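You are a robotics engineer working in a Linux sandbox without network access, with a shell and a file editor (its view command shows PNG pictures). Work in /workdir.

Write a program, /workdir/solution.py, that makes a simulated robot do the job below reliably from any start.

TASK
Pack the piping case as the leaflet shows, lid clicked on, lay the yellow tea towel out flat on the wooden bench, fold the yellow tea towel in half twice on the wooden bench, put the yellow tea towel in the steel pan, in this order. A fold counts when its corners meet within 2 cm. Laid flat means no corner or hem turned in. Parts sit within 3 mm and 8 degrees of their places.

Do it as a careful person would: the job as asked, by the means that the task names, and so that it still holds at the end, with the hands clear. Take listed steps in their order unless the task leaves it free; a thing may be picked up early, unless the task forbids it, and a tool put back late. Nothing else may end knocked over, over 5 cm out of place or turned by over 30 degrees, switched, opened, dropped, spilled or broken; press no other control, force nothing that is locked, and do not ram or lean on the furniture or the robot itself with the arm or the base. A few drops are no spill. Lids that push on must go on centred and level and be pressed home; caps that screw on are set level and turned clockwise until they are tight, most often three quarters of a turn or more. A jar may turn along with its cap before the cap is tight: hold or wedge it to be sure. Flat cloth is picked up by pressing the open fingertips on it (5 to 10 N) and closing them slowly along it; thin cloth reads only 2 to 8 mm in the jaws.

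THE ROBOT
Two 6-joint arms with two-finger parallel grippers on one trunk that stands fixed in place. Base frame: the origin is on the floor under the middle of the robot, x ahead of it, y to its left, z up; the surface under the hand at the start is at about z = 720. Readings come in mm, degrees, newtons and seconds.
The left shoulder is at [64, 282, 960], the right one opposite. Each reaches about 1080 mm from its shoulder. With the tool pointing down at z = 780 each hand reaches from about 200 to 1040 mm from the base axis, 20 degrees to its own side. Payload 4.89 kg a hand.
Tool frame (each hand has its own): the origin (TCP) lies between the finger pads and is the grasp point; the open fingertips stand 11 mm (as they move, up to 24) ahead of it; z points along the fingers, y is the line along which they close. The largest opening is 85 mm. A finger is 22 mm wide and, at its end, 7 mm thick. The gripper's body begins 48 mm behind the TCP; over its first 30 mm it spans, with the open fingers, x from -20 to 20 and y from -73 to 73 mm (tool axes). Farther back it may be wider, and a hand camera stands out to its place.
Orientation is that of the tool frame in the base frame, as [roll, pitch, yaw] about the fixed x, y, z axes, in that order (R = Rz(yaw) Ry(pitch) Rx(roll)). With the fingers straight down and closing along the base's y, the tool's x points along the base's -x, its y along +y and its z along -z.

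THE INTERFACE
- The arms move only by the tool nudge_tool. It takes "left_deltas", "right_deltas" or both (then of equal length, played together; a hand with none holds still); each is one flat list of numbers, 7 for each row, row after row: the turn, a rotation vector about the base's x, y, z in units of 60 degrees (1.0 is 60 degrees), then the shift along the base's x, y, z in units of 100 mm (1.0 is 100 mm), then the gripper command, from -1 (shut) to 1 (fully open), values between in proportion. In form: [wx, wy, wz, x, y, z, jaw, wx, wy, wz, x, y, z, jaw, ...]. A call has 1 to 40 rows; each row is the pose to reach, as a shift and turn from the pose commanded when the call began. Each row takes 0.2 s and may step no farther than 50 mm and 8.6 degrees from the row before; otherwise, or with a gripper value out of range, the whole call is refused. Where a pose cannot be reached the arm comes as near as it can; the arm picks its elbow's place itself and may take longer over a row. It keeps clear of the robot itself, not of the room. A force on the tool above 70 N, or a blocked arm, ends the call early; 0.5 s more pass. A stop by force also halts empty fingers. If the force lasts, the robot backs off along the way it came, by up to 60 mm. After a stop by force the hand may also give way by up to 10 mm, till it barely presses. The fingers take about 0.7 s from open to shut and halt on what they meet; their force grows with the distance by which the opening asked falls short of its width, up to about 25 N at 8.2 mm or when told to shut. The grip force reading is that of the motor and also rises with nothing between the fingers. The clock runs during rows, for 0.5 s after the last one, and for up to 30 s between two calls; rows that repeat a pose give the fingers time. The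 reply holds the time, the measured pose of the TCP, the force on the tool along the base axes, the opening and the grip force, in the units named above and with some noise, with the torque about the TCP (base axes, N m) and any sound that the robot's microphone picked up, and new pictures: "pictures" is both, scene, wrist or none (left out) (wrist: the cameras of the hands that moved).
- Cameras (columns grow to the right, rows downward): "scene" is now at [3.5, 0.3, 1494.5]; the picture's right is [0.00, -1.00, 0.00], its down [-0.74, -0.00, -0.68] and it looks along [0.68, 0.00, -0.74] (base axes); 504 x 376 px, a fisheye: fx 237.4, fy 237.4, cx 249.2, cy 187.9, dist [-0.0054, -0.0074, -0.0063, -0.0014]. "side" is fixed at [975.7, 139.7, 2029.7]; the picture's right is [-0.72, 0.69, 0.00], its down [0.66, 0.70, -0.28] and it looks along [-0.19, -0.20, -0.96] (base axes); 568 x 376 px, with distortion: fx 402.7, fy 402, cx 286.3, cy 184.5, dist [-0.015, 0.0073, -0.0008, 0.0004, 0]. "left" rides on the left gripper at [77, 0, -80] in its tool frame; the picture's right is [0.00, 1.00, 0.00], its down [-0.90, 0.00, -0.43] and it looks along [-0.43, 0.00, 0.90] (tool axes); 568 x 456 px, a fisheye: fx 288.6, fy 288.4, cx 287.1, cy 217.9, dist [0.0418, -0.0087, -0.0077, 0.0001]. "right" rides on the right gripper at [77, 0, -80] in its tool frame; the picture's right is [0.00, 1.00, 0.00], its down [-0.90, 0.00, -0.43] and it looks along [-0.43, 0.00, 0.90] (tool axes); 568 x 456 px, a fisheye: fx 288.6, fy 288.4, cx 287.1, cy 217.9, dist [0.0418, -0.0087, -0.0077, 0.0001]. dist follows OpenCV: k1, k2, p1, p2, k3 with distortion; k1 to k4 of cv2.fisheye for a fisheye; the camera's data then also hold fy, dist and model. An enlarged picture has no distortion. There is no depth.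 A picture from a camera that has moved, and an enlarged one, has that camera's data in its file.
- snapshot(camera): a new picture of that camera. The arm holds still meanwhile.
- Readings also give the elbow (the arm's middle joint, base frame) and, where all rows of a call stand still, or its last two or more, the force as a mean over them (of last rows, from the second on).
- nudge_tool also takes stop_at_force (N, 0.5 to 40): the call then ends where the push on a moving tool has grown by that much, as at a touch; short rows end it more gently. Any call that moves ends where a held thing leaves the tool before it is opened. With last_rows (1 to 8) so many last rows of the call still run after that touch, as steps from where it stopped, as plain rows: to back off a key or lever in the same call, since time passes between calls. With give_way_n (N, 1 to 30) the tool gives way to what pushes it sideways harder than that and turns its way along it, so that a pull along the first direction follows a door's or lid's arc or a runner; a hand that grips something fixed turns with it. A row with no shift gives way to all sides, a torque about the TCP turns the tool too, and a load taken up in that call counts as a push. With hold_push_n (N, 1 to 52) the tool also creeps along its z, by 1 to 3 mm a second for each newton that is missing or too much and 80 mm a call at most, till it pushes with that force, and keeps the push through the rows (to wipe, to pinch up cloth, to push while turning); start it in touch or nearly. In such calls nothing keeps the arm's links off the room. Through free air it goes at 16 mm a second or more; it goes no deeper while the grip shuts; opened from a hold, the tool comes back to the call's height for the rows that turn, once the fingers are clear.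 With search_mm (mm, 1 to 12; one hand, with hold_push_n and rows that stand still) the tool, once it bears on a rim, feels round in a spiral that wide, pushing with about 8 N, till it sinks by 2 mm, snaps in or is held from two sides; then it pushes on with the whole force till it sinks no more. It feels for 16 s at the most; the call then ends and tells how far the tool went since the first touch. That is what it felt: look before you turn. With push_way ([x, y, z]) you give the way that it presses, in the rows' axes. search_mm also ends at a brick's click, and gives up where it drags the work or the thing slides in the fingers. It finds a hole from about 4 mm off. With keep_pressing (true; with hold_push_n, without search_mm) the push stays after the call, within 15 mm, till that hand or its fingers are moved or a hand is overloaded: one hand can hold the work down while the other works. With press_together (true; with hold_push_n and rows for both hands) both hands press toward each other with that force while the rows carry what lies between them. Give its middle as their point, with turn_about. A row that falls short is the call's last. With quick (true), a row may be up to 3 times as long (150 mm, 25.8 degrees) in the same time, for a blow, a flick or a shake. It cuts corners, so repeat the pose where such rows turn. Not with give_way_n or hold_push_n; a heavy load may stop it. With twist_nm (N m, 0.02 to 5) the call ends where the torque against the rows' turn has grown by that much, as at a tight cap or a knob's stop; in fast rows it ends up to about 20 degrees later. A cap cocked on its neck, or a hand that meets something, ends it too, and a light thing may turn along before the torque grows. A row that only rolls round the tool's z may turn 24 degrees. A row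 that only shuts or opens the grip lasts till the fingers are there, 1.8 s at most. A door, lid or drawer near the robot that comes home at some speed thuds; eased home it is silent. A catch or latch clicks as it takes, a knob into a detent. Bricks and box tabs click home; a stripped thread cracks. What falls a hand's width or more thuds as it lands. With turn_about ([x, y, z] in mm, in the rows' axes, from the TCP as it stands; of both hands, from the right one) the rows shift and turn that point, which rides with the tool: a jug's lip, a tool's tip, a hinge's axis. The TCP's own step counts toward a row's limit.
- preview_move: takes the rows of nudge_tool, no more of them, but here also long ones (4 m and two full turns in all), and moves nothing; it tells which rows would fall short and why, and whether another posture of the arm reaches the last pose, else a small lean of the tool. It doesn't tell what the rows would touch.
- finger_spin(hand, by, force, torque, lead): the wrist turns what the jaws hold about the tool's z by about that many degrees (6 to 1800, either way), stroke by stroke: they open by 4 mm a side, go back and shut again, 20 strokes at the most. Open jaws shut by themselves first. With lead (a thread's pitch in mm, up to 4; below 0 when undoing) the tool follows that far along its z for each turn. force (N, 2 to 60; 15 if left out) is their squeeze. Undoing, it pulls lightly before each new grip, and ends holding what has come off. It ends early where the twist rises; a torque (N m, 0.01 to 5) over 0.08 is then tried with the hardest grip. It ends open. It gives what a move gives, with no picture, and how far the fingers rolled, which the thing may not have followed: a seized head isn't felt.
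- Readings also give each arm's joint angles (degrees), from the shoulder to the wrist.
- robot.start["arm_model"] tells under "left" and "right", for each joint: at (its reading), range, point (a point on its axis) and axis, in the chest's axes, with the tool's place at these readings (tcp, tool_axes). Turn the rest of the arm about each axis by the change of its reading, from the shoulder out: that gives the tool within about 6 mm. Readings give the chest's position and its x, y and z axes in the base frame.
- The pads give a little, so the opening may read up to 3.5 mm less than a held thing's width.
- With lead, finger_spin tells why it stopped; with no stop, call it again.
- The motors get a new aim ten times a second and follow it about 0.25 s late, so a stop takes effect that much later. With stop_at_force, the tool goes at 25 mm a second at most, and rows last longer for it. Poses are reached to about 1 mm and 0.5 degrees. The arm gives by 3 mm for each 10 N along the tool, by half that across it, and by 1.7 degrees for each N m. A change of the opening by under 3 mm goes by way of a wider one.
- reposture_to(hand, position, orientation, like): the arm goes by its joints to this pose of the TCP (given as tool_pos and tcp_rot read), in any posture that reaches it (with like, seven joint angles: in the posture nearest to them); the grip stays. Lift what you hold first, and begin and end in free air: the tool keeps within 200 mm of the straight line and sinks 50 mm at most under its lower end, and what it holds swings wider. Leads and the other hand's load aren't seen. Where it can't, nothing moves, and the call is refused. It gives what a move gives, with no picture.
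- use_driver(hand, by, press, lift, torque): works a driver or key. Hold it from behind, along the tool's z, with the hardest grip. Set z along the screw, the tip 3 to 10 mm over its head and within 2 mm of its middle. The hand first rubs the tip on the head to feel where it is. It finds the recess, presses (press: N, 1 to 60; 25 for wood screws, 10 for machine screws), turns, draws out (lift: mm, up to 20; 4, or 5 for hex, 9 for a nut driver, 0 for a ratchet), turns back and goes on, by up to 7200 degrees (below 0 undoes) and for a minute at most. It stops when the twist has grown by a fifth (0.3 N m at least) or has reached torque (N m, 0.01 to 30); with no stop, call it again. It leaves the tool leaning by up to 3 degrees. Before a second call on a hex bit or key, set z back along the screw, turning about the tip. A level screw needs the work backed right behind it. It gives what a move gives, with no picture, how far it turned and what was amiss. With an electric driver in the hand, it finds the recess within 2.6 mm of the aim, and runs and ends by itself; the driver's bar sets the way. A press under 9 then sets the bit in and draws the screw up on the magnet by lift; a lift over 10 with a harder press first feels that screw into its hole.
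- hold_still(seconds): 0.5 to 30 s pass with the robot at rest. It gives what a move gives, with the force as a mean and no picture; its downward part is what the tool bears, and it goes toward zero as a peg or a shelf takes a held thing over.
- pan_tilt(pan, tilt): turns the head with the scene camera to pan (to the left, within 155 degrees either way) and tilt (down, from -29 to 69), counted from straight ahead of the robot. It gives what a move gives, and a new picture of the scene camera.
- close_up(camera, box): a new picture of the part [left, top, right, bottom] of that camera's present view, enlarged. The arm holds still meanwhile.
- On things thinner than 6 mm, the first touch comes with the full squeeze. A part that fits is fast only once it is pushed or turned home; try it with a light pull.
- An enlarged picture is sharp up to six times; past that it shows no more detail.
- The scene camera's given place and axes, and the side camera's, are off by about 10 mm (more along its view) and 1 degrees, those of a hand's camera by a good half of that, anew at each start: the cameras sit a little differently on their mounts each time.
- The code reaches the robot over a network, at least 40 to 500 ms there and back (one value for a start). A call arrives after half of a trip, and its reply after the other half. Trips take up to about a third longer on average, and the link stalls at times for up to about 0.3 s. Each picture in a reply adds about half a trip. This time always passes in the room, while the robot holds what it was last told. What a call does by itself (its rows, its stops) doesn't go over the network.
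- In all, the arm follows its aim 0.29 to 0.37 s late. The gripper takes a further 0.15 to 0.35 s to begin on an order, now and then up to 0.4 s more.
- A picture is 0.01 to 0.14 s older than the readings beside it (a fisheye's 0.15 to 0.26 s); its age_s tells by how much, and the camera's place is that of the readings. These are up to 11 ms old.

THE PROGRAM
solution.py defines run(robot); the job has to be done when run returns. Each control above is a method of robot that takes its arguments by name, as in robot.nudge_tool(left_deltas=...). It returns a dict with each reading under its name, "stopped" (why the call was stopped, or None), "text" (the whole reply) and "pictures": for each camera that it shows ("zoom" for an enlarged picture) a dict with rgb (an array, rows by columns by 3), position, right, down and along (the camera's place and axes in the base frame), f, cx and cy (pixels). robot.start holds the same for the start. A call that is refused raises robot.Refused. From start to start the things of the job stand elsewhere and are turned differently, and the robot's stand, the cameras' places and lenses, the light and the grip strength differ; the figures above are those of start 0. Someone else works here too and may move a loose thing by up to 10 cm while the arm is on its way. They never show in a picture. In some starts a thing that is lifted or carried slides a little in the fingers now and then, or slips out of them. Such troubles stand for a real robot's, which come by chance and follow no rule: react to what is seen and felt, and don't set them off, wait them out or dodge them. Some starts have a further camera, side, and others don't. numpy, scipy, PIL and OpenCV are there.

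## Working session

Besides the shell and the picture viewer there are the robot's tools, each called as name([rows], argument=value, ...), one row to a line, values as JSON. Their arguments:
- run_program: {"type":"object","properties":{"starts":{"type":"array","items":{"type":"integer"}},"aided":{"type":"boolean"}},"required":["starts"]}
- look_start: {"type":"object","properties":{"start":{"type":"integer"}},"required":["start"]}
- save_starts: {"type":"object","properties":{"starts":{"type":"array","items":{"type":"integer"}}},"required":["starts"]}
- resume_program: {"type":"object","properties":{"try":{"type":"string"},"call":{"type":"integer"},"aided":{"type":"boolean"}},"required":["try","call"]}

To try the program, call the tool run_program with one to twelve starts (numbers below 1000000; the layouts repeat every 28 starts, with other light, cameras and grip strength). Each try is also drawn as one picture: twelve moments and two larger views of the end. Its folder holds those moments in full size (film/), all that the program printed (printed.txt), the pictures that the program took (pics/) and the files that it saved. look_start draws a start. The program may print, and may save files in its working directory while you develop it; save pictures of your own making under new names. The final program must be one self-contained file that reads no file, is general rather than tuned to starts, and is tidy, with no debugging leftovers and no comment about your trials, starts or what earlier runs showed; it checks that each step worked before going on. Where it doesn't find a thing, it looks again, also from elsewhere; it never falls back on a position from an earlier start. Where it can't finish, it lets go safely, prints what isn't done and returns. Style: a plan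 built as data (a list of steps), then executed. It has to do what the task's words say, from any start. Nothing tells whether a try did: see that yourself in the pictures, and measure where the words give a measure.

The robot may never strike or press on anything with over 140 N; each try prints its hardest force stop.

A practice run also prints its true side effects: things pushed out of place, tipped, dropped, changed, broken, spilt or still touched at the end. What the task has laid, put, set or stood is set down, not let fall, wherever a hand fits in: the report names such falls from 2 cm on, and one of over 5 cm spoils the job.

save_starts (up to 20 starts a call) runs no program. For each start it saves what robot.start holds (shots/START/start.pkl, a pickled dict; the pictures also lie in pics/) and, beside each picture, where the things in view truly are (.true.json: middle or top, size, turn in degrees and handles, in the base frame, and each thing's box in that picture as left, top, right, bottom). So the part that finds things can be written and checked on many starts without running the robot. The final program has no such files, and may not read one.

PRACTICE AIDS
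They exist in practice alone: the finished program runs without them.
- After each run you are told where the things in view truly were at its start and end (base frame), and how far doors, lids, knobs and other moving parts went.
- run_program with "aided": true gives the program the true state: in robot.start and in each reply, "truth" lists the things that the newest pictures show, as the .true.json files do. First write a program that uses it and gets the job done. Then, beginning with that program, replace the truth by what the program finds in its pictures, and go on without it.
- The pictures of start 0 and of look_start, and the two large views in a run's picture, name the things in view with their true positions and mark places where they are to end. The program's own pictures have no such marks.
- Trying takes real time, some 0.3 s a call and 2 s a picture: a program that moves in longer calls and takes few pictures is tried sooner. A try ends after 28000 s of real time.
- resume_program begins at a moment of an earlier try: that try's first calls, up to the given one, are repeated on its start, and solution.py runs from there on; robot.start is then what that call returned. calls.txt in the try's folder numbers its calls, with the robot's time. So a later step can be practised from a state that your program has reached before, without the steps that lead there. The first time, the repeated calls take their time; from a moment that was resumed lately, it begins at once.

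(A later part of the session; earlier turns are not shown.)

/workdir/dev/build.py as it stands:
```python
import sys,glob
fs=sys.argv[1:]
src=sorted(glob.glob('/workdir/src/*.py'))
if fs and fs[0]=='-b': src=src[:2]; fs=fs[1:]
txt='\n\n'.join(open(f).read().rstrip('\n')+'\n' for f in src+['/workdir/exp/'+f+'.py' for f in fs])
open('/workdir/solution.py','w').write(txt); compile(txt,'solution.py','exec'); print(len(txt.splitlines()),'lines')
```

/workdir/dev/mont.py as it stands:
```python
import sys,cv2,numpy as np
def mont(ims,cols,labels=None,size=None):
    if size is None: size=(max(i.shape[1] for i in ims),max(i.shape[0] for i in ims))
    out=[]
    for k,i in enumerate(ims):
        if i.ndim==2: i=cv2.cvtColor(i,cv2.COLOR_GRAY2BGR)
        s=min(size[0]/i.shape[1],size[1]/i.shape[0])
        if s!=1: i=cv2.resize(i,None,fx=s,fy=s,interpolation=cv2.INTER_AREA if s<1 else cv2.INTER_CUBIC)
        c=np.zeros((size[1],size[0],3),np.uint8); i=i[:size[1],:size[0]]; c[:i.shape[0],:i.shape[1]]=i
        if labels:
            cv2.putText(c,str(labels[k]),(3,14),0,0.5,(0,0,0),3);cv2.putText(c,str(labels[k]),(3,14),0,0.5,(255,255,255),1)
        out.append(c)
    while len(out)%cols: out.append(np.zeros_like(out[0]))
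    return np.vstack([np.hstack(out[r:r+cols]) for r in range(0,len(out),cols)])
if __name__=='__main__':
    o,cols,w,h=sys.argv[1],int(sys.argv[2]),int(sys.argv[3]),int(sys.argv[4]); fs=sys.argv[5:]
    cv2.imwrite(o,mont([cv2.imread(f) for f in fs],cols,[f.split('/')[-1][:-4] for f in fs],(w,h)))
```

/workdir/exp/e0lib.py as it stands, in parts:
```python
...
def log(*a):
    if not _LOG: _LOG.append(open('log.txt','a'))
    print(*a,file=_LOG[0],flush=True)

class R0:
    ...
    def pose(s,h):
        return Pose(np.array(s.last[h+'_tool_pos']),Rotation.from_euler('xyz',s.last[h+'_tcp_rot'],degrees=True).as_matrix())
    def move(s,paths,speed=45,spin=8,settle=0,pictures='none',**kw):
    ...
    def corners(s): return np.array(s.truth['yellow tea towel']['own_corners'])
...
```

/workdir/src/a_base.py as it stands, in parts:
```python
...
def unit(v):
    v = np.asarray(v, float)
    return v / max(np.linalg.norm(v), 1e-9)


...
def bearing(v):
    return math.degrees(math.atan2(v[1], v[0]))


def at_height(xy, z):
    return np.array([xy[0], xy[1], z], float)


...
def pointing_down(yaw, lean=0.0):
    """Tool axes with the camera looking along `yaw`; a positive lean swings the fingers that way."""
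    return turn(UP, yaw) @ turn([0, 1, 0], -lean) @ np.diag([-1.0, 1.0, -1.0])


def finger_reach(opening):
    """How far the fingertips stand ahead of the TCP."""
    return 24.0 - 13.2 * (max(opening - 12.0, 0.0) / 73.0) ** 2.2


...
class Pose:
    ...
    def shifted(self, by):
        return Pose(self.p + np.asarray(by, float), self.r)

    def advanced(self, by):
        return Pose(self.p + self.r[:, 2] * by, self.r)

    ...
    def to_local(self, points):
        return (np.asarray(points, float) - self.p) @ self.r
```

run_program(starts=[6,17,25,11,13,19], aided=true)

```text
start 6: the program crashed; ended at 130 s after 38 calls; force stops 1, the hardest at 70 N; side effects: pastry towel is still touched; picture: runs/008_start6/film.png
truly, at the start (base frame, mm): piping case middle [459.0, 289.0, 736.0], turned 86.0 degrees; red piping tip middle [659.0, 308.0, 749.0], turned -129.0 degrees; orange piping tip middle [519.0, 162.0, 730.0], turned -114.0 degrees; yellow piping tip middle [634.0, 214.0, 749.0], turned 58.0 degrees; green piping tip middle [576.0, 235.0, 749.0], turned -154.0 degrees; teal piping tip middle [727.0, 91.0, 741.0], turned -35.0 degrees; blue piping tip middle [453.0, 39.0, 741.0], turned 40.0 degrees; purple piping tip middle [581.0, 354.0, 749.0], turned -30.0 degrees; pink piping tip middle [885.0, 281.0, 741.0], turned 106.0 degrees; brown piping tip middle [542.0, 26.0, 741.0], turned 69.0 degrees; case lid middle [748.0, 245.0, 769.0], turned -90.0 degrees; yellow tea towel middle [651.0, -100.0, 741.0], its own corners [[658.0, -50.0, 721.0], [552.0, -114.0, 721.0], [561.0, -232.0, 721.0], [798.0, -35.0, 721.0]], 34% lying open; wooden bench top [721.0, -90.0, 720.0], turned 90.0 degrees; towel pan top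 [702.0, -443.0, 724.0], turned -68.0 degrees; black pastry board middle [688.0, 245.0, 724.0], turned -90.0 degrees; steel pan middle [702.0, -443.0, 740.0], turned -68.0 degrees
truly, at the end (base frame, mm): piping case middle [459.0, 289.0, 736.0], turned 86.0 degrees; red piping tip middle [659.0, 308.0, 749.0], turned -129.0 degrees; orange piping tip middle [519.0, 162.0, 730.0], turned -114.0 degrees; yellow piping tip middle [634.0, 214.0, 749.0], turned 58.0 degrees; green piping tip middle [576.0, 235.0, 749.0], turned -154.0 degrees; teal piping tip middle [445.0, 413.0, 730.0], turned 34.0 degrees; blue piping tip middle [482.0, 470.0, 741.0], turned 39.0 degrees; purple piping tip middle [581.0, 354.0, 749.0], turned -30.0 degrees; pink piping tip middle [885.0, 281.0, 741.0], turned 106.0 degrees; brown piping tip middle [531.0, 470.0, 741.0], turned 71.0 degrees; case lid middle [750.0, 241.0, 769.0], turned -90.0 degrees; yellow tea towel middle [395.0, -173.0, 735.0], its own corners [[322.0, -207.0, 649.0], [423.0, 53.0, 735.0], [516.0, -60.0, 721.0], [451.0, -333.0, 812.0]], 34% lying open; wooden bench top [721.0, -90.0, 720.0], turned 90.0 degrees; towel pan top [702.0, -443.0, 724.0], turned -68.0 degrees; steel pan middle [702.0, -443.0, 740.0], turned -68.0 degrees
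Traceback (most recent call last):
  File "solution.py", line 261, in run
    grab('left',b,lambda C:np.array([-28,0,0.]),0)
    ~~~~^^^^^^^^^^^^^^^^^^^^^^^^^^^^^^^^^^^^^^^^^^
  File "solution.py", line 243, in grab
    raise Failed('pinch')
<run_path>.Failed: pinch

start 17: the program crashed; ended at 182 s after 56 calls; force stops 0; side effects: pastry towel is still touched; picture: runs/008_start17/film.png
truly, at the start (base frame, mm): piping case middle [488.0, 245.0, 736.0], turned -90.0 degrees; red piping tip middle [456.0, 413.0, 741.0], turned 38.0 degrees; orange piping tip middle [612.0, 118.0, 741.0], turned 6.0 degrees; yellow piping tip middle [572.0, 55.0, 741.0], turned -74.0 degrees; green piping tip middle [747.0, 24.0, 743.0], turned -29.0 degrees; teal piping tip middle [398.0, 272.0, 741.0], turned -172.0 degrees; blue piping tip middle [681.0, 411.0, 730.0], turned 178.0 degrees; purple piping tip middle [640.0, 288.0, 749.0], turned 127.0 degrees; pink piping tip middle [735.0, 417.0, 741.0], turned -120.0 degrees; brown piping tip middle [665.0, 85.0, 730.0], turned 13.0 degrees; case lid middle [748.0, 245.0, 769.0], turned -90.0 degrees; yellow tea towel middle [654.0, -103.0, 742.0], its own corners [[619.0, -69.0, 721.0], [590.0, -180.0, 735.0], [631.0, -176.0, 760.0], [741.0, 27.0, 721.0]], 27% lying open; wooden bench top [721.0, -90.0, 720.0], turned 90.0 degrees; towel pan top [558.0, -377.0, 724.0], turned -88.0 degrees; black pastry board middle [688.0, 245.0, 724.0], turned -90.0 degrees; steel pan middle [558.0, -377.0, 740.0], turned -88.0 degrees
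truly, at the end (base frame, mm): piping case middle [488.0, 245.0, 736.0], turned -90.0 degrees; red piping tip middle [456.0, 413.0, 741.0], turned 38.0 degrees; orange piping tip middle [431.0, 471.0, 741.0], turned 1.0 degrees; yellow piping tip middle [481.0, 470.0, 741.0], turned -72.0 degrees; green piping tip middle [528.0, 471.0, 741.0], turned -33.0 degrees; teal piping tip middle [398.0, 272.0, 741.0], turned -172.0 degrees; blue piping tip middle [681.0, 411.0, 730.0], turned 178.0 degrees; purple piping tip middle [633.0, 278.0, 749.0], turned 129.0 degrees; pink piping tip middle [735.0, 417.0, 741.0], turned -120.0 degrees; brown piping tip middle [581.0, 468.0, 730.0], turned 11.0 degrees; case lid middle [745.0, 243.0, 769.0], turned -88.0 degrees; yellow tea towel middle [715.0, 13.0, 735.0], its own corners [[813.0, 60.0, 749.0], [573.0, 97.0, 748.0], [757.0, 90.0, 721.0], [827.0, -125.0, 731.0]], 34% lying open; wooden bench top [721.0, -90.0, 720.0], turned 90.0 degrees; towel pan top [558.0, -377.0, 724.0], turned -88.0 degrees; black pastry board middle [685.0, 242.0, 724.0], turned -88.0 degrees; piping case leaflet middle [929.0, -53.0, 853.0], turned -91.0 degrees
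Traceback (most recent call last):
  File "solution.py", line 267, in run
    grab('left',near[0],lambda C:-e*30+f*9,yaw); grab('right',near[1],lambda C:e*30+f*9,yaw)
                                                 ~~~~^^^^^^^^^^^^^^^^^^^^^^^^^^^^^^^^^^^^^^^
  File "solution.py", line 243, in grab
    raise Failed('pinch')
<run_path>.Failed: pinch

start 25: the program crashed; ended at 114 s after 37 calls; force stops 1, the hardest at 71 N; side effects: pastry towel is still touched; picture: runs/008_start25/film.png
truly, at the start (base frame, mm): piping case middle [475.0, 453.0, 736.0], turned -81.0 degrees; red piping tip middle [527.0, 660.0, 741.0], turned 124.0 degrees; orange piping tip middle [606.0, 417.0, 749.0], turned -84.0 degrees; yellow piping tip middle [616.0, 532.0, 749.0], turned -115.0 degrees; green piping tip middle [647.0, 475.0, 749.0], turned -63.0 degrees; teal piping tip middle [513.0, 604.0, 741.0], turned 75.0 degrees; blue piping tip middle [698.0, 626.0, 741.0], turned -3.0 degrees; purple piping tip middle [634.0, 259.0, 741.0], turned 164.0 degrees; pink piping tip middle [781.0, 256.0, 741.0], turned 107.0 degrees; brown piping tip middle [628.0, 585.0, 741.0], turned 141.0 degrees; case lid middle [748.0, 445.0, 769.0], turned -90.0 degrees; yellow tea towel middle [650.0, 132.0, 743.0], its own corners [[653.0, 179.0, 721.0], [560.0, 88.0, 721.0], [599.0, 26.0, 732.0], [794.0, 207.0, 721.0]], 27% lying open; wooden bench top [721.0, 110.0, 720.0], turned 90.0 degrees; towel pan top [613.0, -229.0, 724.0], turned -65.0 degrees; steel pan middle [613.0, -229.0, 740.0], turned -65.0 degrees; black pastry board middle [688.0, 445.0, 724.0], turned -90.0 degrees
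truly, at the end (base frame, mm): piping case middle [475.0, 453.0, 736.0], turned -81.0 degrees; red piping tip middle [527.0, 660.0, 741.0], turned 124.0 degrees; orange piping tip middle [606.0, 417.0, 749.0], turned -84.0 degrees; yellow piping tip middle [616.0, 532.0, 749.0], turned -115.0 degrees; green piping tip middle [647.0, 475.0, 749.0], turned -63.0 degrees; teal piping tip middle [513.0, 604.0, 741.0], turned 75.0 degrees; blue piping tip middle [698.0, 626.0, 741.0], turned -3.0 degrees; purple piping tip middle [429.0, 667.0, 741.0], turned 169.0 degrees; pink piping tip middle [481.0, 673.0, 741.0], turned 108.0 degrees; brown piping tip middle [628.0, 585.0, 741.0], turned 141.0 degrees; case lid middle [748.0, 445.0, 769.0], turned -90.0 degrees; yellow tea towel middle [375.0, -34.0, 645.0], its own corners [[358.0, -124.0, 529.0], [372.0, 141.0, 485.0], [451.0, 153.0, 727.0], [422.0, -140.0, 760.0]], 23% lying open; wooden bench top [721.0, 110.0, 720.0], turned 90.0 degrees; towel pan top [613.0, -229.0, 724.0], turned -65.0 degrees; steel pan middle [613.0, -229.0, 740.0], turned -65.0 degrees
Traceback (most recent call last):
  File "solution.py", line 261, in run
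    grab('left',b,lambda C:np.array([-28,0,0.]),0)
    ~~~~^^^^^^^^^^^^^^^^^^^^^^^^^^^^^^^^^^^^^^^^^^
  File "solution.py", line 243, in grab
    raise Failed('pinch')
<run_path>.Failed: pinch

start 11: the program crashed; ended at 187 s after 64 calls; force stops 0; side effects: pastry towel is still touched; picture: runs/008_start11/film.png
truly, at the start (base frame, mm): piping case middle [513.0, 188.0, 736.0], turned -97.0 degrees; red piping tip middle [672.0, -23.0, 741.0], turned -20.0 degrees; orange piping tip middle [731.0, -5.0, 741.0], turned 54.0 degrees; yellow piping tip middle [619.0, 376.0, 741.0], turned 46.0 degrees; green piping tip middle [717.0, 343.0, 741.0], turned 160.0 degrees; blue piping tip middle [690.0, 214.0, 749.0], turned -159.0 degrees; purple piping tip middle [597.0, 18.0, 741.0], turned -71.0 degrees; pink piping tip middle [535.0, 347.0, 741.0], turned 74.0 degrees; brown piping tip middle [636.0, 133.0, 749.0], turned -153.0 degrees; case lid middle [798.0, 195.0, 769.0], turned -90.0 degrees; yellow tea towel middle [736.0, -108.0, 743.0], its own corners [[729.0, -58.0, 721.0], [646.0, -151.0, 721.0], [735.0, -236.0, 721.0], [865.0, -39.0, 721.0]], 29% lying open; wooden bench top [771.0, -140.0, 720.0], turned 90.0 degrees; towel pan top [754.0, -489.0, 724.0], turned -67.0 degrees; black pastry board middle [738.0, 195.0, 724.0], turned -90.0 degrees; steel pan middle [754.0, -489.0, 740.0], turned -67.0 degrees
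truly, at the end (base frame, mm): piping case middle [513.0, 188.0, 736.0], turned -97.0 degrees; red piping tip middle [522.0, -3.0, 730.0], turned 110.0 degrees; orange piping tip middle [673.0, 191.0, 738.0], turned -129.0 degrees; yellow piping tip middle [622.0, 378.0, 741.0], turned 42.0 degrees; green piping tip middle [717.0, 343.0, 741.0], turned 160.0 degrees; teal piping tip middle [814.0, -28.0, 730.0], turned -116.0 degrees; blue piping tip middle [691.0, 214.0, 749.0], turned -160.0 degrees; purple piping tip middle [576.0, 39.0, 730.0], turned 170.0 degrees; pink piping tip middle [586.0, 309.0, 730.0], turned -41.0 degrees; brown piping tip middle [598.0, 76.0, 730.0], turned -85.0 degrees; case lid middle [798.0, 195.0, 769.0], turned -90.0 degrees; yellow tea towel middle [679.0, -64.0, 728.0], its own corners [[537.0, 82.0, 726.0], [883.0, 14.0, 721.0], [868.0, -182.0, 734.0], [515.0, -27.0, 727.0]], 67% lying open; wooden bench top [771.0, -140.0, 720.0], turned 90.0 degrees; towel pan top [754.0, -489.0, 724.0], turned -67.0 degrees; black pastry board middle [738.0, 195.0, 724.0], turned -90.0 degrees
Traceback (most recent call last):
  File "solution.py", line 267, in run
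    grab('left',near[0],lambda C:-e*30+f*9,yaw); grab('right',near[1],lambda C:e*30+f*9,yaw)
                                                 ~~~~^^^^^^^^^^^^^^^^^^^^^^^^^^^^^^^^^^^^^^^
  File "solution.py", line 243, in grab
    raise Failed('pinch')
<run_path>.Failed: pinch

start 13: the program ran to its end; ended at 223 s after 65 calls; force stops 1, the hardest at 72 N; side effects: none; picture: runs/008_start13/film.png
truly, at the start (base frame, mm): piping case middle [552.0, 223.0, 736.0], turned -90.0 degrees; red piping tip middle [757.0, 361.0, 741.0], turned 2.0 degrees; orange piping tip middle [826.0, 347.0, 741.0], turned -91.0 degrees; yellow piping tip middle [762.0, 127.0, 749.0], turned -27.0 degrees; green piping tip middle [697.0, -25.0, 741.0], turned 30.0 degrees; teal piping tip middle [679.0, 133.0, 749.0], turned 14.0 degrees; blue piping tip middle [736.0, 350.0, 730.0], turned 66.0 degrees; purple piping tip middle [693.0, 369.0, 741.0], turned 104.0 degrees; pink piping tip middle [827.0, 39.0, 741.0], turned 30.0 degrees; brown piping tip middle [694.0, 210.0, 749.0], turned -112.0 degrees; case lid middle [848.0, 195.0, 769.0], turned -90.0 degrees; yellow tea towel middle [781.0, -98.0, 744.0], its own corners [[773.0, -57.0, 722.0], [696.0, -143.0, 722.0], [718.0, -148.0, 773.0], [906.0, -3.0, 721.0]], 25% lying open; wooden bench top [820.0, -140.0, 720.0], turned 90.0 degrees; towel pan top [787.0, -484.0, 724.0], turned -76.0 degrees; black pastry board middle [788.0, 195.0, 724.0], turned -90.0 degrees
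truly, at the end (base frame, mm): piping case middle [552.0, 223.0, 736.0], turned -90.0 degrees; red piping tip middle [757.0, 361.0, 741.0], turned 2.0 degrees; orange piping tip middle [826.0, 347.0, 741.0], turned -91.0 degrees; yellow piping tip middle [762.0, 127.0, 749.0], turned -27.0 degrees; green piping tip middle [531.0, 420.0, 741.0], turned 34.0 degrees; teal piping tip middle [679.0, 133.0, 749.0], turned 14.0 degrees; blue piping tip middle [736.0, 350.0, 730.0], turned 66.0 degrees; purple piping tip middle [693.0, 369.0, 741.0], turned 104.0 degrees; pink piping tip middle [579.0, 420.0, 741.0], turned 32.0 degrees; brown piping tip middle [694.0, 210.0, 749.0], turned -112.0 degrees; case lid middle [848.0, 198.0, 769.0], turned -90.0 degrees; yellow tea towel middle [737.0, -195.0, 732.0], its own corners [[890.0, -235.0, 721.0], [692.0, -158.0, 721.0], [593.0, -268.0, 721.0], [856.0, -227.0, 721.0]], 34% lying open; wooden bench top [820.0, -140.0, 720.0], turned 90.0 degrees; towel pan top [787.0, -484.0, 724.0], turned -76.0 degrees; black pastry board middle [788.0, 195.0, 724.0], turned -90.0 degrees; piping case leaflet middle [1045.0, -10.0, 853.0], turned -87.0 degrees

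start 19: the program crashed; ended at 155 s after 35 calls; force stops 0; side effects: pastry towel is still touched; picture: runs/008_start19/film.png
truly, at the start (base frame, mm): piping case middle [588.0, 245.0, 736.0], turned -90.0 degrees; red piping tip middle [583.0, 425.0, 741.0], turned -11.0 degrees; orange piping tip middle [678.0, 255.0, 749.0], turned -138.0 degrees; yellow piping tip middle [765.0, 394.0, 741.0], turned 145.0 degrees; green piping tip middle [764.0, 243.0, 749.0], turned 26.0 degrees; teal piping tip middle [693.0, 335.0, 749.0], turned 90.0 degrees; blue piping tip middle [498.0, 211.0, 741.0], turned -161.0 degrees; purple piping tip middle [740.0, 315.0, 749.0], turned -136.0 degrees; pink piping tip middle [805.0, 444.0, 741.0], turned 141.0 degrees; brown piping tip middle [739.0, 81.0, 730.0], turned 175.0 degrees; case lid middle [848.0, 245.0, 769.0], turned -90.0 degrees; yellow tea towel middle [694.0, -105.0, 743.0], its own corners [[701.0, -60.0, 721.0], [602.0, -109.0, 738.0], [620.0, -178.0, 758.0], [836.0, -53.0, 721.0]], 26% lying open; wooden bench top [821.0, -90.0, 720.0], turned 90.0 degrees; towel pan top [681.0, -470.0, 724.0], turned -107.0 degrees; black pastry board middle [788.0, 245.0, 724.0], turned -90.0 degrees; steel pan middle [681.0, -470.0, 740.0], turned -107.0 degrees
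truly, at the end (base frame, mm): piping case middle [588.0, 245.0, 736.0], turned -90.0 degrees; red piping tip middle [583.0, 425.0, 741.0], turned -11.0 degrees; orange piping tip middle [678.0, 255.0, 749.0], turned -138.0 degrees; yellow piping tip middle [765.0, 394.0, 741.0], turned 145.0 degrees; green piping tip middle [764.0, 243.0, 749.0], turned 26.0 degrees; teal piping tip middle [693.0, 335.0, 749.0], turned 90.0 degrees; blue piping tip middle [498.0, 211.0, 741.0], turned -161.0 degrees; purple piping tip middle [740.0, 315.0, 749.0], turned -136.0 degrees; pink piping tip middle [805.0, 444.0, 741.0], turned 141.0 degrees; brown piping tip middle [508.0, 475.0, 730.0], turned 46.0 degrees; case lid middle [848.0, 245.0, 769.0], turned -90.0 degrees; yellow tea towel middle [482.0, -197.0, 696.0], its own corners [[469.0, -164.0, 703.0], [479.0, -44.0, 525.0], [589.0, -40.0, 721.0], [546.0, -327.0, 795.0]], 32% lying open; wooden bench top [821.0, -90.0, 720.0], turned 90.0 degrees; towel pan top [681.0, -470.0, 724.0], turned -107.0 degrees; steel pan middle [681.0, -470.0, 740.0], turned -107.0 degrees
Traceback (most recent call last):
  File "solution.py", line 261, in run
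    grab('left',b,lambda C:np.array([-28,0,0.]),0)
    ~~~~^^^^^^^^^^^^^^^^^^^^^^^^^^^^^^^^^^^^^^^^^^
  File "solution.py", line 243, in grab
    raise Failed('pinch')
<run_path>.Failed: pinch
```

```bash
cd /workdir; for s in 6 17 25 11 13 19; do echo == $s; grep -E "VAR|towel|half|FLAT|short|left the" runs/008_start$s/log.txt | sed 's/\.0//g' | cut -c1-170; tail -1 runs/008_start$s/log.txt | cut -c1-200; done
```

```text
== 6
VAR 3
   towel [[658, -50, 721], [552, -114, 721], [561, -232, 721], [798, -35, 721]] 0.34 793
   towel [[532, -202, 725], [626, -78, 728], [496, -148, 721], [579, -374, 873]] 0.27 889
half 2284999999999998
   towel [[322, -207, 649], [423, 53, 735], [516, -60, 721], [451, -332, 812]] 0.34 830
   towel [[322, -207, 649], [423, 53, 735], [516, -60, 721], [451, -333, 812]] 0.34 830
   towel [[322, -207, 649], [423, 53, 735], [516, -60, 721], [451, -333, 812]] 0.34 830
   towel [[322, -207, 649], [423, 53, 735], [516, -60, 721], [451, -333, 812]] 0.34 830
   towel [[322.0, -207.0, 649.0], [423.0, 53.0, 735.0], [516.0, -60.0, 721.0], [451.0, -333.0, 812.0]] 0.34 830.0
== 17
VAR 1
   towel [[619, -69, 721], [590, -180, 734], [631, -176, 760], [741, 27, 722]] 0.27 792
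   towel [[491, -189, 722], [542, -24, 721], [501, -94, 723], [568, -359, 858]] 0.46 881
half 214.54999999999998
   towel [[504, -163, 721], [422, 62, 721], [600, -53, 721], [439, -302, 804]] 0.49 819
half 95.80000000000001
   towel [[827, 43, 752], [546, 96, 732], [766, 85, 721], [828, -127, 730]] 0.33 760
[161.1 +3.9 real 9.7] r [728.9, 100.6, 809.9] F[-0.3, -0.1, -0.2] w45.7 g0  ['right hand out of reach, approached as far as the arm can:row 15 (row 15: the arm would meet
[162.2 +1.1 real 2.4] r [729, 100.4, 809.9] F[0.5, -0.7, 0.4] w45.7 g0.1  ['right hand out of reach, approached as far as the arm can:row 1 (row 1: the arm would meet the
[163.3 +1.1 real 2.3] r [729, 100.4, 809.9] F[0.1, -0.2, 0.3] w45.7 g0.1  ["right hand out of reach, approached as far as the arm can:row 1 (row 1: the arm would meet the
   towel [[813, 60, 749], [573, 97, 749], [757, 90, 721], [827, -125, 731]] 0.34 781
[167.9 +1.5 real 3.8] r [720.1, 103.4, 843.3] F[-1.2, 0.3, 0.2] w54.3 g0  ['right hand out of reach, approached as far as the arm can:row 3 (row 3: the arm would meet the
[169 +1.1 real 2.8] r [720, 103.4, 842.4] F[-0.1, 0.4, 0.1] w54.3 g0.1  ['right hand out of reach, approached as far as the arm can:row 1 (row 1: the arm would meet the o
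[170.1 +1.1 real 2.4] r [720, 103.4, 842.4] F[0.2, 0.8, -0.4] w54.3 g0.1  ["right hand out of reach, approached as far as the arm can:row 1 (row 1: the arm would meet the
   towel [[813, 60, 749], [573, 97, 748], [757, 90, 721], [827, -125, 731]] 0.34 781
[176.3 +3 real 5.8] r [711, 105.9, 850.8] F[-0.1, 0.7, -0.1] w62.3 g0  ['right hand out of reach, approached as far as the arm can:row 4 (row 4: the arm would meet the ot
[177.4 +1.1 real 2.8] r [711, 105.9, 850.8] F[-0.6, -0.6, -0.3] w62.3 g0  ['right hand out of reach, approached as far as the arm can:row 1 (row 1: the arm would meet the
[178.4 +1 real 2] r [711, 105.9, 850.8] F[0, -0.3, -0.5] w62.3 g0.1  ["right hand out of reach, approached as far as the arm can:row 1 (row 1: the arm would meet the robo
   towel [[813, 60, 749], [573, 97, 748], [757, 90, 721], [827, -125, 731]] 0.34 781
   towel [[813.0, 60.0, 749.0], [573.0, 97.0, 748.0], [757.0, 90.0, 721.0], [827.0, -125.0, 731.0]] 0.34 781.0
== 25
VAR 0
   towel [[653, 181, 721], [560, 91, 721], [601, 26, 733], [783, 226, 721]] 0.27 783
   towel [[522, -2, 732], [576, 185, 723], [475, 44, 721], [573, -176, 847]] 0.4 880
half 222.4
   towel [[362, -106, 565], [370, 157, 525], [491, 152, 727], [443, -130, 785]] 0.3 819
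[83.9 +2.8 real 7.3] l [356.9, -75.6, 861.9] F[7.1, 12.7, 11.9] w49.9 g0.8  ['left hand out of reach, approached as far as the arm can:row 9 (row 9: the arm would meet th
[85.7 +1.8 real 5.2] l [356.3, -75.5, 861.4] F[7.8, 12.9, 11.6] w46.3 g1  ['left hand out of reach, approached as far as the arm can:row 1 (row 1: the arm would meet the 
[90.4 +1.3 real 2.9] l [354.2, -77.3, 890.5] F[7.7, 5.4, -1.1] w0.4 g33  ['left hand out of reach, approached as far as the arm can:row 2 (row 2: the arm would meet the o
[92.2 +1.8 real 5.7] l [354.1, -76.3, 890.2] F[7.2, 9.6, -1.7] w19.3 g0.1  ['left hand out of reach, approached as far as the arm can:row 1 (row 1: the arm would meet the
   towel [[361, -107, 564], [373, 157, 525], [489, 149, 728], [441, -130, 786]] 0.29 820
[94 +1.8 real 4.6] l [354.1, -74.5, 888.7] F[6.1, 16, -4.4] w55.8 g0.1  ['left hand out of reach, approached as far as the arm can:row 1 (row 1: the arm would meet the ot
[102.8 +1.4 real 4.2] l [353, -74.3, 942.9] F[0.1, 0.5, -0.5] w59.8 g0 stopped in row 3 (left hand): the arm was blocked (arm near the other  ['left hand out of reach, ap
   towel [[361, -107, 564], [374, 157, 525], [489, 149, 728], [441, -130, 786]] 0.29 819
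[104.5 +1.7 real 4.1] l [325.7, -103.2, 879] F[0.3, 0.5, 4.9] w62 g0.8 stopped in row 4 (right hand): the force on the tool passed its limit  ['left hand out of reach, ap
[113.9 +1.5 real 5.5] l [321.7, -99.8, 938.9] F[-1.7, 9.9, -17.4] w58.7 g0.1  ['left hand out of reach, approached as far as the arm can:row 3 (row 3: the arm would meet 
   towel [[359, -124, 529], [372, 141, 485], [451, 153, 727], [422, -140, 760]] 0.24 790
   towel [[359.0, -124.0, 529.0], [372.0, 141.0, 485.0], [451.0, 153.0, 727.0], [422.0, -140.0, 760.0]] 0.24 790.0
== 11
VAR 3
   towel [[492, 355, 721], [527, 209, 752], [630, 125, 730], [577, 310, 721]] 0.29 780
   towel [[538, -15, 721], [517, -313, 721], [633, -437, 879], [530, -213, 721]] 0.29 879
   towel [[527, -18, 722], [517, -313, 721], [633, -437, 879], [530, -214, 721]] 0.29 879
half 226.29999999999998
   towel [[491, 47, 721], [605, -237, 721], [504, -390, 823], [619, -118, 723]] 0.41 823
   towel [[492, 42, 721], [612, -252, 721], [504, -390, 823], [623, -120, 722]] 0.41 823
half 109.4
   towel [[519, 81, 721], [888, 3, 721], [872, -200, 752], [508, -61, 726]] 0.7 757
[162.9 +3.1 real 7.7] r [530.4, -32.6, 838.7] F[-2.1, -24.4, 9.4] w46.2 g0.1  ['right hand out of reach, approached as far as the arm can:row 12 (row 12: the arm would me
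[164.1 +1.2 real 3] r [530.6, -32, 838.4] F[-2.1, -25.5, 9.4] w46.9 g0.1  ['right hand out of reach, approached as far as the arm can:row 2 (row 2: the arm would meet the
[165 +0.9 real 2.1] r [530.6, -32, 838.4] F[-0.8, -24.8, 10.3] w46.9 g0  ["right hand out of reach, approached as far as the arm can:row 1 (row 1: the arm would meet the 
[168 +1.5 real 5.1] r [529.6, -32.7, 862.1] F[0.9, -18.3, -4] w19.2 g0  ['right hand out of reach, approached as far as the arm can:row 1 (row 1: the arm would meet the o
   towel [[540, 78, 723], [883, 13, 721], [868, -182, 735], [515, -27, 726]] 0.67 764
[169.6 +1.6 real 4.4] r [529.8, -32.4, 863.2] F[-1.7, -20.3, -1.4] w57 g0  ['right hand out of reach, approached as far as the arm can:row 1 (row 1: the arm would meet th
[171.2 +1.6 real 4.2] r [529.8, -32.1, 863.1] F[-1.8, -18.3, -0.4] w53.7 g0.1  ['right hand out of reach, approached as far as the arm can:row 1 (row 1: the arm would mee
[176.6 +0.9 real 2.2] r [530.2, -31, 870.3] F[-1.2, -14.3, 3.6] w0.2 g36.1  ['right hand out of reach, approached as far as the arm can:row 1 (row 1: the arm would meet t
[178.1 +1.5 real 4.8] r [529.5, -31.7, 868] F[-0.5, -16.3, -2] w18.9 g0  ['right hand out of reach, approached as far as the arm can:row 1 (row 1: the arm would meet the 
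   towel [[537, 82, 727], [883, 13, 721], [868, -182, 734], [515, -27, 726]] 0.67 762
[179.7 +1.6 real 4.2] r [529.6, -32.2, 866.7] F[-1, -17.7, -4.1] w60.3 g0  ['right hand out of reach, approached as far as the arm can:row 1 (row 1: the arm would meet th
[180.8 +1.1 real 3.2] r [529.3, -33.8, 867.1] F[-0.4, -2.2, 1.1] w65 g0 stopped in row 2 (right hand): the force on the tool changed by as muc ['right hand out of reach, 
   towel [[537, 82, 726], [883, 14, 721], [868, -182, 734], [515, -27, 727]] 0.67 763
   towel [[537.0, 82.0, 726.0], [883.0, 14.0, 721.0], [868.0, -182.0, 734.0], [515.0, -27.0, 727.0]] 0.67 763.0
== 13
VAR 2
   towel [[772, -54, 721], [694, -147, 721], [718, -145, 769], [905, -1, 721]] 0.26 784
   towel [[622, -289, 728], [519, -79, 721], [675, -181, 721], [676, -424, 885]] 0.36 892
half 225.20000000000002
   towel [[654, -262, 721], [523, 25, 721], [670, -133, 721], [546, -380, 823]] 0.42 830
half 111.1
   towel [[937, 17, 721], [529, 14, 721], [562, -303, 721], [954, -223, 721]] 0.88 750
[144.8 +1.3 real 3.7] r [533.5, -243, 755.8] F[-0.4, 0.2, 0.2] w0 g14 stopped in row 3 (right hand): the held thing left the tool; the comma []
   towel [[924, 38, 721], [537, 0, 748], [525, -271, 721], [931, -233, 721]] 0.87 763
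[166.3 +1.5 real 3] l [775.1, 15.9, 1173.1] F[0.1, 0.2, 0.4] w0 g14.7 r [784.4, -227.2, 1174.8] F[-0.4, 0.4, -0.1] w2.5 g8.5 stopped in row 4 (left hand): the held thing 
half 119.55
   towel [[865, -242, 721], [698, -162, 721], [498, -249, 721], [890, -240, 722]] 0.39 756
FLAT, corners pinched
[213.3 +2.3 real 10.2] l [723.2, -176.4, 883.4] F[5, -0.4, -0.1] w1.8 g24.9 r [625.2, -240.2, 885.8] F[-4.3, -1.8, -0.4] w2 g24.7 stopped in row 7 (right hand): the force
   towel [[889, -235, 721], [692, -159, 722], [626, -264, 854], [854, -229, 721]] 0.29 873
[215.9 +2.6 real 4.6] l [721.1, -174.2, 892.7] F[0.2, 0.9, -0.4] w35.9 g0 r [624.6, -237.8, 925.7] F[-0.8, -1.5, 0.3] w35.4 g0  ['left hand out of reach, approached as fa
   towel [[890, -235, 721], [692, -158, 721], [593, -268, 721], [856, -227, 721]] 0.34 765
480.35620737075806
== 19
VAR 2
   towel [[701, -60, 721], [602, -109, 738], [620, -178, 758], [836, -53, 721]] 0.26 782
   towel [[588, -220, 724], [616, -37, 721], [679, -107, 738], [677, -380, 857]] 0.38 887
half 216.64999999999998
   towel [[489, -131, 721], [494, 72, 721], [694, -91, 721], [546, -328, 794]] 0.5 825
   towel [[470, -162, 703], [469, -25, 543], [604, -45, 721], [546, -327, 795]] 0.34 825
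   towel [[469, -164, 703], [479, -44, 525], [589, -40, 721], [546, -327, 795]] 0.32 825
   towel [[469, -164, 703], [479, -44, 525], [589, -40, 721], [546, -327, 795]] 0.32 825
   towel [[469.0, -164.0, 703.0], [479.0, -44.0, 525.0], [589.0, -40.0, 721.0], [546.0, -327.0, 795.0]] 0.32 825.0
```

```bash
cd /workdir; python3 - <<'E'
import sys,glob,json;sys.path.insert(0,'dev')
from mont import *
ims=[];L=[]
for s in (6,17,25,11,13,19):
    fs=[f for f in sorted(glob.glob(f'runs/008_start{s}/pics/*.png'))[6:] if json.load(open(f[:-3]+'json'))['position'][2]>1130]
    fs=fs[1:4]
    for k in range(3):
        ims.append(cv2.imread(fs[k])[30:330,110:460] if k<len(fs) else np.zeros((10,10,3),np.uint8)); L.append(f'{s}:{k}')
cv2.imwrite('view/a.png',mont(ims,6,L,(300,257)))
E
```

```text
(no output)
```

View /workdir/view/a.png

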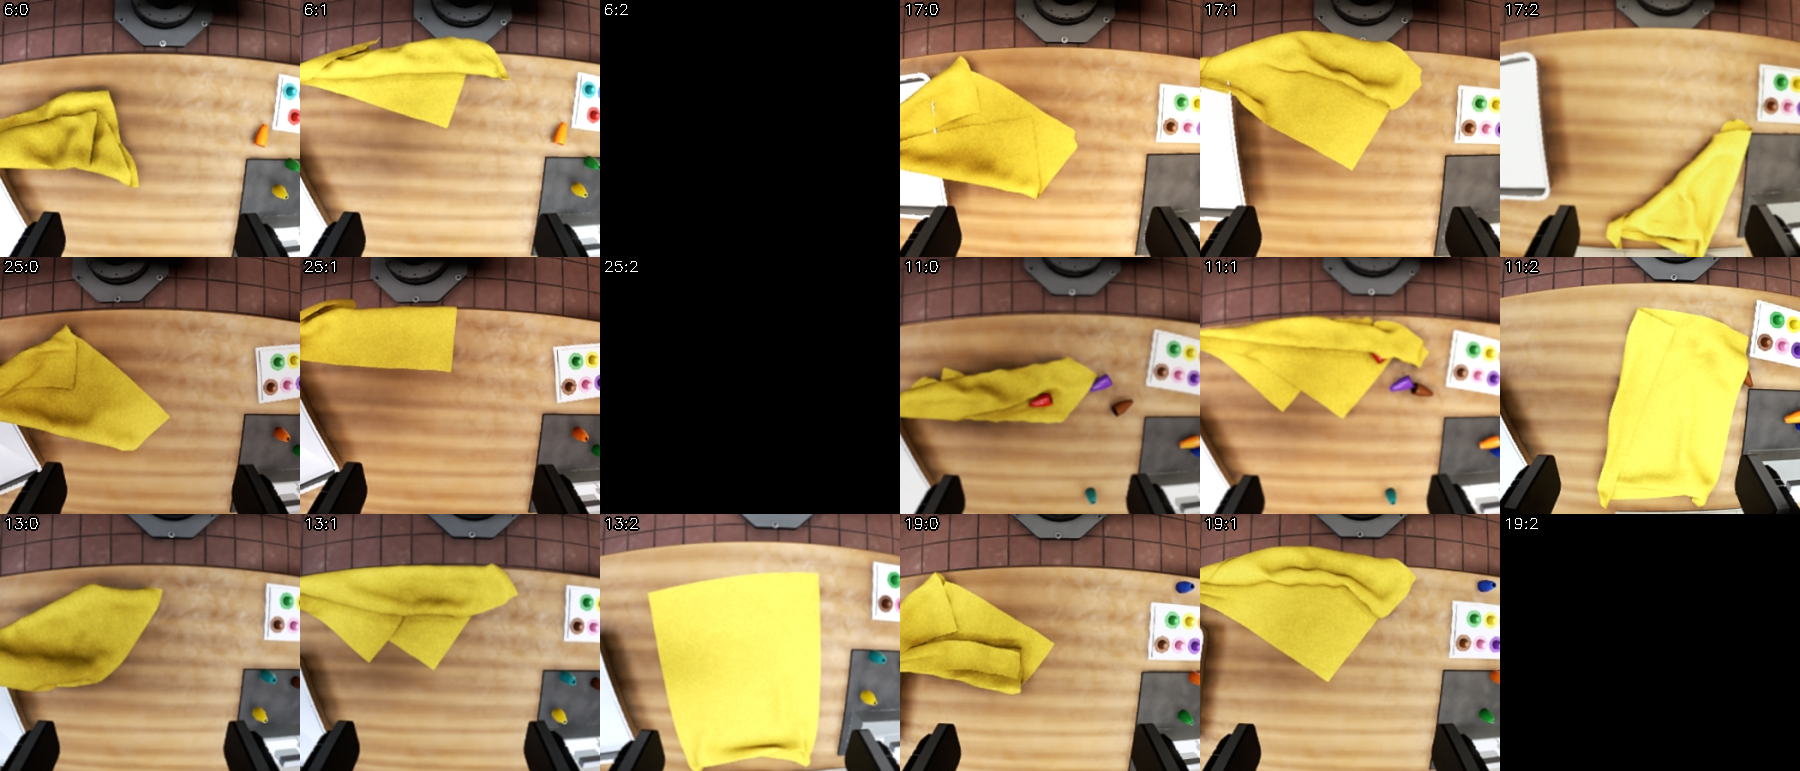

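```bash
cd /workdir
grep -n "0.88" -B2 runs/008_start13/log.txt | cut -c1-60; awk '$2>120 && $2<135' runs/008_start13/calls.txt
cat > exp/e6.py <<'E'
def run(robot):
    g=R0(robot)
    V=[('a',46,30,9,7,0),('a',56,36,9,7,0),('a',56,36,16,7,0),('a',46,30,16,7,0),('d',46,34,0,7,0),('d',56,40,0,7,0),('b',46,28,16,7,0),('a',40,26,13,7,0),('a',46,30,13,10,0),('a',46,30,13,5,0),('a',50,32,13,7,30),('d',50,36,0,7,30)]
    g.move({'left':[(Pose(np.array([600,250,950.]),pointing_down(0)),60)],'right':[(Pose(np.array([600,-400,950.]),pointing_down(0)),60)]},pictures='scene')
    for v in V:
        for H,k,o,fr in (('left',1,2,0),('right',2,1,3)):
            kind,w,i1,i2,F,lean=v
            C=g.corners(); e=unit((C[o]-C[k])*[1,1,0]); f=unit((C[fr]-C[k])*[1,1,0]); f=unit(f-e*(f@e))
            p,yaw={'a':(C[k]+e*i1+f*i2,bearing(f)),'d':(C[k]+unit(e+f)*i1,bearing(e+f)),'b':(C[k]+f*i1+e*i2,bearing(e))}[kind]
            P=Pose(at_height(p,730+11*math.sin(math.radians(lean))),pointing_down(yaw,lean)).advanced(-finger_reach(w))
            g.move({H:[(P.shifted([0,0,40]),w),(P,w)]})
            g.move({H:[(P.shifted([0,0,-16]),w)]},speed=4,stop_at_force=4)
            r1=g.move({H:[(None,w,1),(None,0,7),(None,0,1)]},hold_push_n=F,push_way=[0,0,-1]); Q=g.pose(H)
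            r2=g.move({H:[(Q.shifted(f*25+[0,0,70]),0)]},speed=20,settle=1,pictures='wrist')
            rel=g.pose(H).advanced(24).to_local(g.corners()[k]).round()
            g.move({H:[(Q.shifted([0,0,6]),0),(None,w,3),(Q.shifted([0,0,70]),w),(Q.shifted(-e*70+[0,0,110]),w)]},pictures='wrist')
            log('RES',v,H[0],r1[H+'_gripper_width'],r2[H+'_gripper_width'],r2[H+'_finger_force'],rel,'after',(g.corners()[k]-C[k]).round())
E
python3 dev/build.py -b e0lib e6
```

```text
37-[117.8 +3.1 real 3.2] l [559.2, 276.2, 1001.1] F[-0.4, 0.
38-[120.5 +2.7 real 3.2] r [654.7, -104.2, 1090.3] F[-0.6, 0
39:   towel [[937.0, 17.0, 721.0], [529.0, 14.0, 721.0], [56
32 120.5 s nudge_tool
33 123.5 s nudge_tool
34 126.4 s nudge_tool
35 128.2 s nudge_tool
36 133.1 s nudge_tool
37 134.8 s nudge_tool
246 lines
```

resume_program(try="008_start13", call=32, aided=true)

```text
start 13: the program ran to its end; ended at 511 s after 121 calls; force stops 0; side effects: none; picture: runs/009_start13/film.png
truly, at the start (base frame, mm): piping case middle [552.0, 223.0, 736.0], turned -90.0 degrees; red piping tip middle [757.0, 361.0, 741.0], turned 2.0 degrees; orange piping tip middle [826.0, 347.0, 741.0], turned -91.0 degrees; yellow piping tip middle [762.0, 127.0, 749.0], turned -27.0 degrees; green piping tip middle [697.0, -25.0, 741.0], turned 30.0 degrees; teal piping tip middle [679.0, 133.0, 749.0], turned 14.0 degrees; blue piping tip middle [736.0, 350.0, 730.0], turned 66.0 degrees; purple piping tip middle [693.0, 369.0, 741.0], turned 104.0 degrees; pink piping tip middle [827.0, 39.0, 741.0], turned 30.0 degrees; brown piping tip middle [694.0, 210.0, 749.0], turned -112.0 degrees; case lid middle [848.0, 195.0, 769.0], turned -90.0 degrees; yellow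 tea towel middle [781.0, -98.0, 744.0], its own corners [[773.0, -57.0, 722.0], [696.0, -143.0, 722.0], [718.0, -148.0, 773.0], [906.0, -3.0, 721.0]], 25% lying open; wooden bench top [820.0, -140.0, 720.0], turned 90.0 degrees; towel pan top [787.0, -484.0, 724.0], turned -76.0 degrees; black pastry board middle [788.0, 195.0, 724.0], turned -90.0 degrees
truly, at the end (base frame, mm): piping case middle [552.0, 223.0, 736.0], turned -90.0 degrees; red piping tip middle [757.0, 361.0, 741.0], turned 2.0 degrees; orange piping tip middle [826.0, 347.0, 741.0], turned -91.0 degrees; yellow piping tip middle [762.0, 127.0, 749.0], turned -27.0 degrees; green piping tip middle [531.0, 420.0, 741.0], turned 34.0 degrees; teal piping tip middle [679.0, 133.0, 749.0], turned 14.0 degrees; blue piping tip middle [736.0, 350.0, 730.0], turned 66.0 degrees; purple piping tip middle [693.0, 369.0, 741.0], turned 104.0 degrees; pink piping tip middle [579.0, 420.0, 741.0], turned 32.0 degrees; brown piping tip middle [694.0, 210.0, 749.0], turned -112.0 degrees; case lid middle [848.0, 198.0, 769.0], turned -90.0 degrees; yellow tea towel middle [597.0, -134.0, 716.0], its own corners [[772.0, 45.0, 721.0], [472.0, -34.0, 696.0], [467.0, -307.0, 659.0], [804.0, -267.0, 722.0]], 76% lying open; wooden bench top [820.0, -140.0, 720.0], turned 90.0 degrees; towel pan top [787.0, -484.0, 724.0], turned -76.0 degrees; black pastry board middle [788.0, 195.0, 724.0], turned -90.0 degrees; steel pan middle [787.0, -484.0, 740.0], turned -76.0 degrees
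```

```bash
cd /workdir; grep RES runs/009_start13/log.txt | sed 's/\. / /g;s/  */ /g'
```

```text
RES ('a', 46, 30, 9, 7, 0) l 5.3 2.1 9.9 [ 2 16 8.] after [-15 20 0.]
RES ('a', 46, 30, 9, 7, 0) r 0.3 0.1 0.1 [ 14 -30 13.] after [ 0 -1 0.]
RES ('a', 56, 36, 9, 7, 0) l 7.8 2.4 20.7 [18 11 17.] after [-7 3 0.]
RES ('a', 56, 36, 9, 7, 0) r 2.5 2.5 24.4 [ 9 -10 19.] after [2 0 0.]
RES ('a', 56, 36, 16, 7, 0) l 2.5 2.5 12.7 [15 8 19.] after [3 9 0.]
RES ('a', 56, 36, 16, 7, 0) r 2.7 2.7 8.7 [15 -3 20.] after [ 4 11 0.]
RES ('a', 46, 30, 16, 7, 0) l 2.1 2.0 5.5 [ 1 8 19.] after [12 9 0.]
RES ('a', 46, 30, 16, 7, 0) r 2.5 2.5 24.2 [21 2 4.] after [-5 14 6.]
RES ('d', 46, 34, 0, 7, 0) l 2.8 2.8 5.4 [ 23 -12 -18.] after [-2 3 15.]
RES ('d', 46, 34, 0, 7, 0) r 2.8 2.8 21.9 [38 -1 -6.] after [-6 4 7.]
RES ('d', 56, 40, 0, 7, 0) l 2.7 2.7 10.7 [ 23 -12 -23.] after [-13 -4 -26.]
RES ('d', 56, 40, 0, 7, 0) r 2.9 2.9 19.8 [40 1 1.] after [-14 20 -6.]
RES ('b', 46, 28, 16, 7, 0) l 2.4 1.9 25.2 [ 17 -12 25.] after [ 14 -18 -10.]
RES ('b', 46, 28, 16, 7, 0) r 2.8 2.8 20.9 [10 5 15.] after [-14 5 10.]
RES ('a', 40, 26, 13, 7, 0) l 7.6 1.9 25.0 [33 11 35.] after [ 13 39 -21.]
RES ('a', 40, 26, 13, 7, 0) r 2.8 2.8 24.5 [11 -1 20.] after [-10 -2 24.]
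RES ('a', 46, 30, 13, 10, 0) l 2.1 2.1 24.0 [20 44 42.] after [30 -9 67.]
RES ('a', 46, 30, 13, 10, 0) r 0.0 0.0 20.2 [ 17 -43 64.] after [ 8 -14 -3.]
RES ('a', 46, 30, 13, 5, 0) l 1.8 1.8 21.5 [34 26 68.] after [2 8 0.]
RES ('a', 46, 30, 13, 5, 0) r 0.1 0.1 8.2 [ 44 -34 132.] after [-2 -3 -7.]
RES ('a', 50, 32, 13, 7, 30) l 6.5 2.1 6.7 [78 31 39.] after [-10 -3 4.]
RES ('a', 50, 32, 13, 7, 30) r 0.0 0.0 20.5 [ 95 -56 103.] after [ 7 -26 -1.]
RES ('d', 50, 36, 0, 7, 30) l 2.5 1.9 13.8 [75 2 42.] after [-14 0 -13.]
RES ('d', 50, 36, 0, 7, 30) r 2.9 2.9 3.6 [ 80 -18 8.] after [ 9 -18 5.]
```

```bash
cd /workdir; sed -n 2,8p runs/009_start13/log.txt | cut -c1-110; sed -n 27,32p runs/009_start13/log.txt | cut -c1-110;  python3 - <<'E'
import sys,glob;sys.path.insert(0,'dev')
from mont import *
fs=[f for f in sorted(glob.glob('runs/009_start13/pics/*.png')) if 'left' in f or 'right' in f]
print(len(fs)); fs=fs[-48:]
sel=[4,5,6,7,10,11,18,19,20,21,26,27]
cv2.imwrite('view/a.png',mont([cv2.imread(fs[i])[80:400,110:460] for i in sel],6,sel,(280,256)))
E
```

```text
[125.8 +2.6 real 2.3] l [540.3, -13.6, 749.7] F[1.0, 0.7, -0.3] w46.5 g0.0  []
[127.5 +1.7 real 2.8] l [540.8, -15.3, 743.3] F[1.0, 0.7, 3.1] w46.5 g0.3 stopped in row 4 (left hand): the fo
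[131.7 +4.2 real 10.4] l [541.0, -15.1, 746.9] F[0.53, 0.07, 7.6] w5.3 g17.8  []
[133.6 +1.9 real 6.6] l [564.9, -10.6, 814.0] F[0.4, 0.7, -0.9] w2.1 g9.9  []
[137.3 +3.7 real 8.0] l [532.5, 55.2, 854.7] F[0.9, 0.4, -0.2] w46.0 g0.1  []
RES ('a', 46, 30, 9, 7, 0) l 5.3 2.1 9.9 [ 2. 16.  8.] after [-15.  20.   0.]
[139.8 +2.5 real 3.1] r [526.9, -234.8, 751.7] F[0.7, -0.6, 0.5] w45.5 g0.1  []
[192.5 +1.8 real 3.7] l [519.7, -1.7, 741.5] F[-0.5, -0.2, 1.0] w56.3 g0.4 stopped in row 5 (left hand): the f
[201.6 +9.1 real 25.1] l [520.2, -1.8, 745.7] F[-0.55, -1.29, 7.37] w2.5 g12.4  []
[203.5 +1.9 real 6.9] l [544.9, -1.7, 812.8] F[0.5, 0.6, 0.6] w2.5 g12.7  []
[207.2 +3.7 real 7.2] l [515.4, 69.8, 857.2] F[0.4, 0.1, -1.1] w56.3 g0.1  []
RES ('a', 56, 36, 16, 7, 0) l 2.5 2.5 12.7 [15.  8. 19.] after [3. 9. 0.]
[209.0 +1.8 real 1.7] r [518.5, -219.7, 749.3] F[-0.3, 0.5, 0.0] w56.6 g0.1  []
49
```

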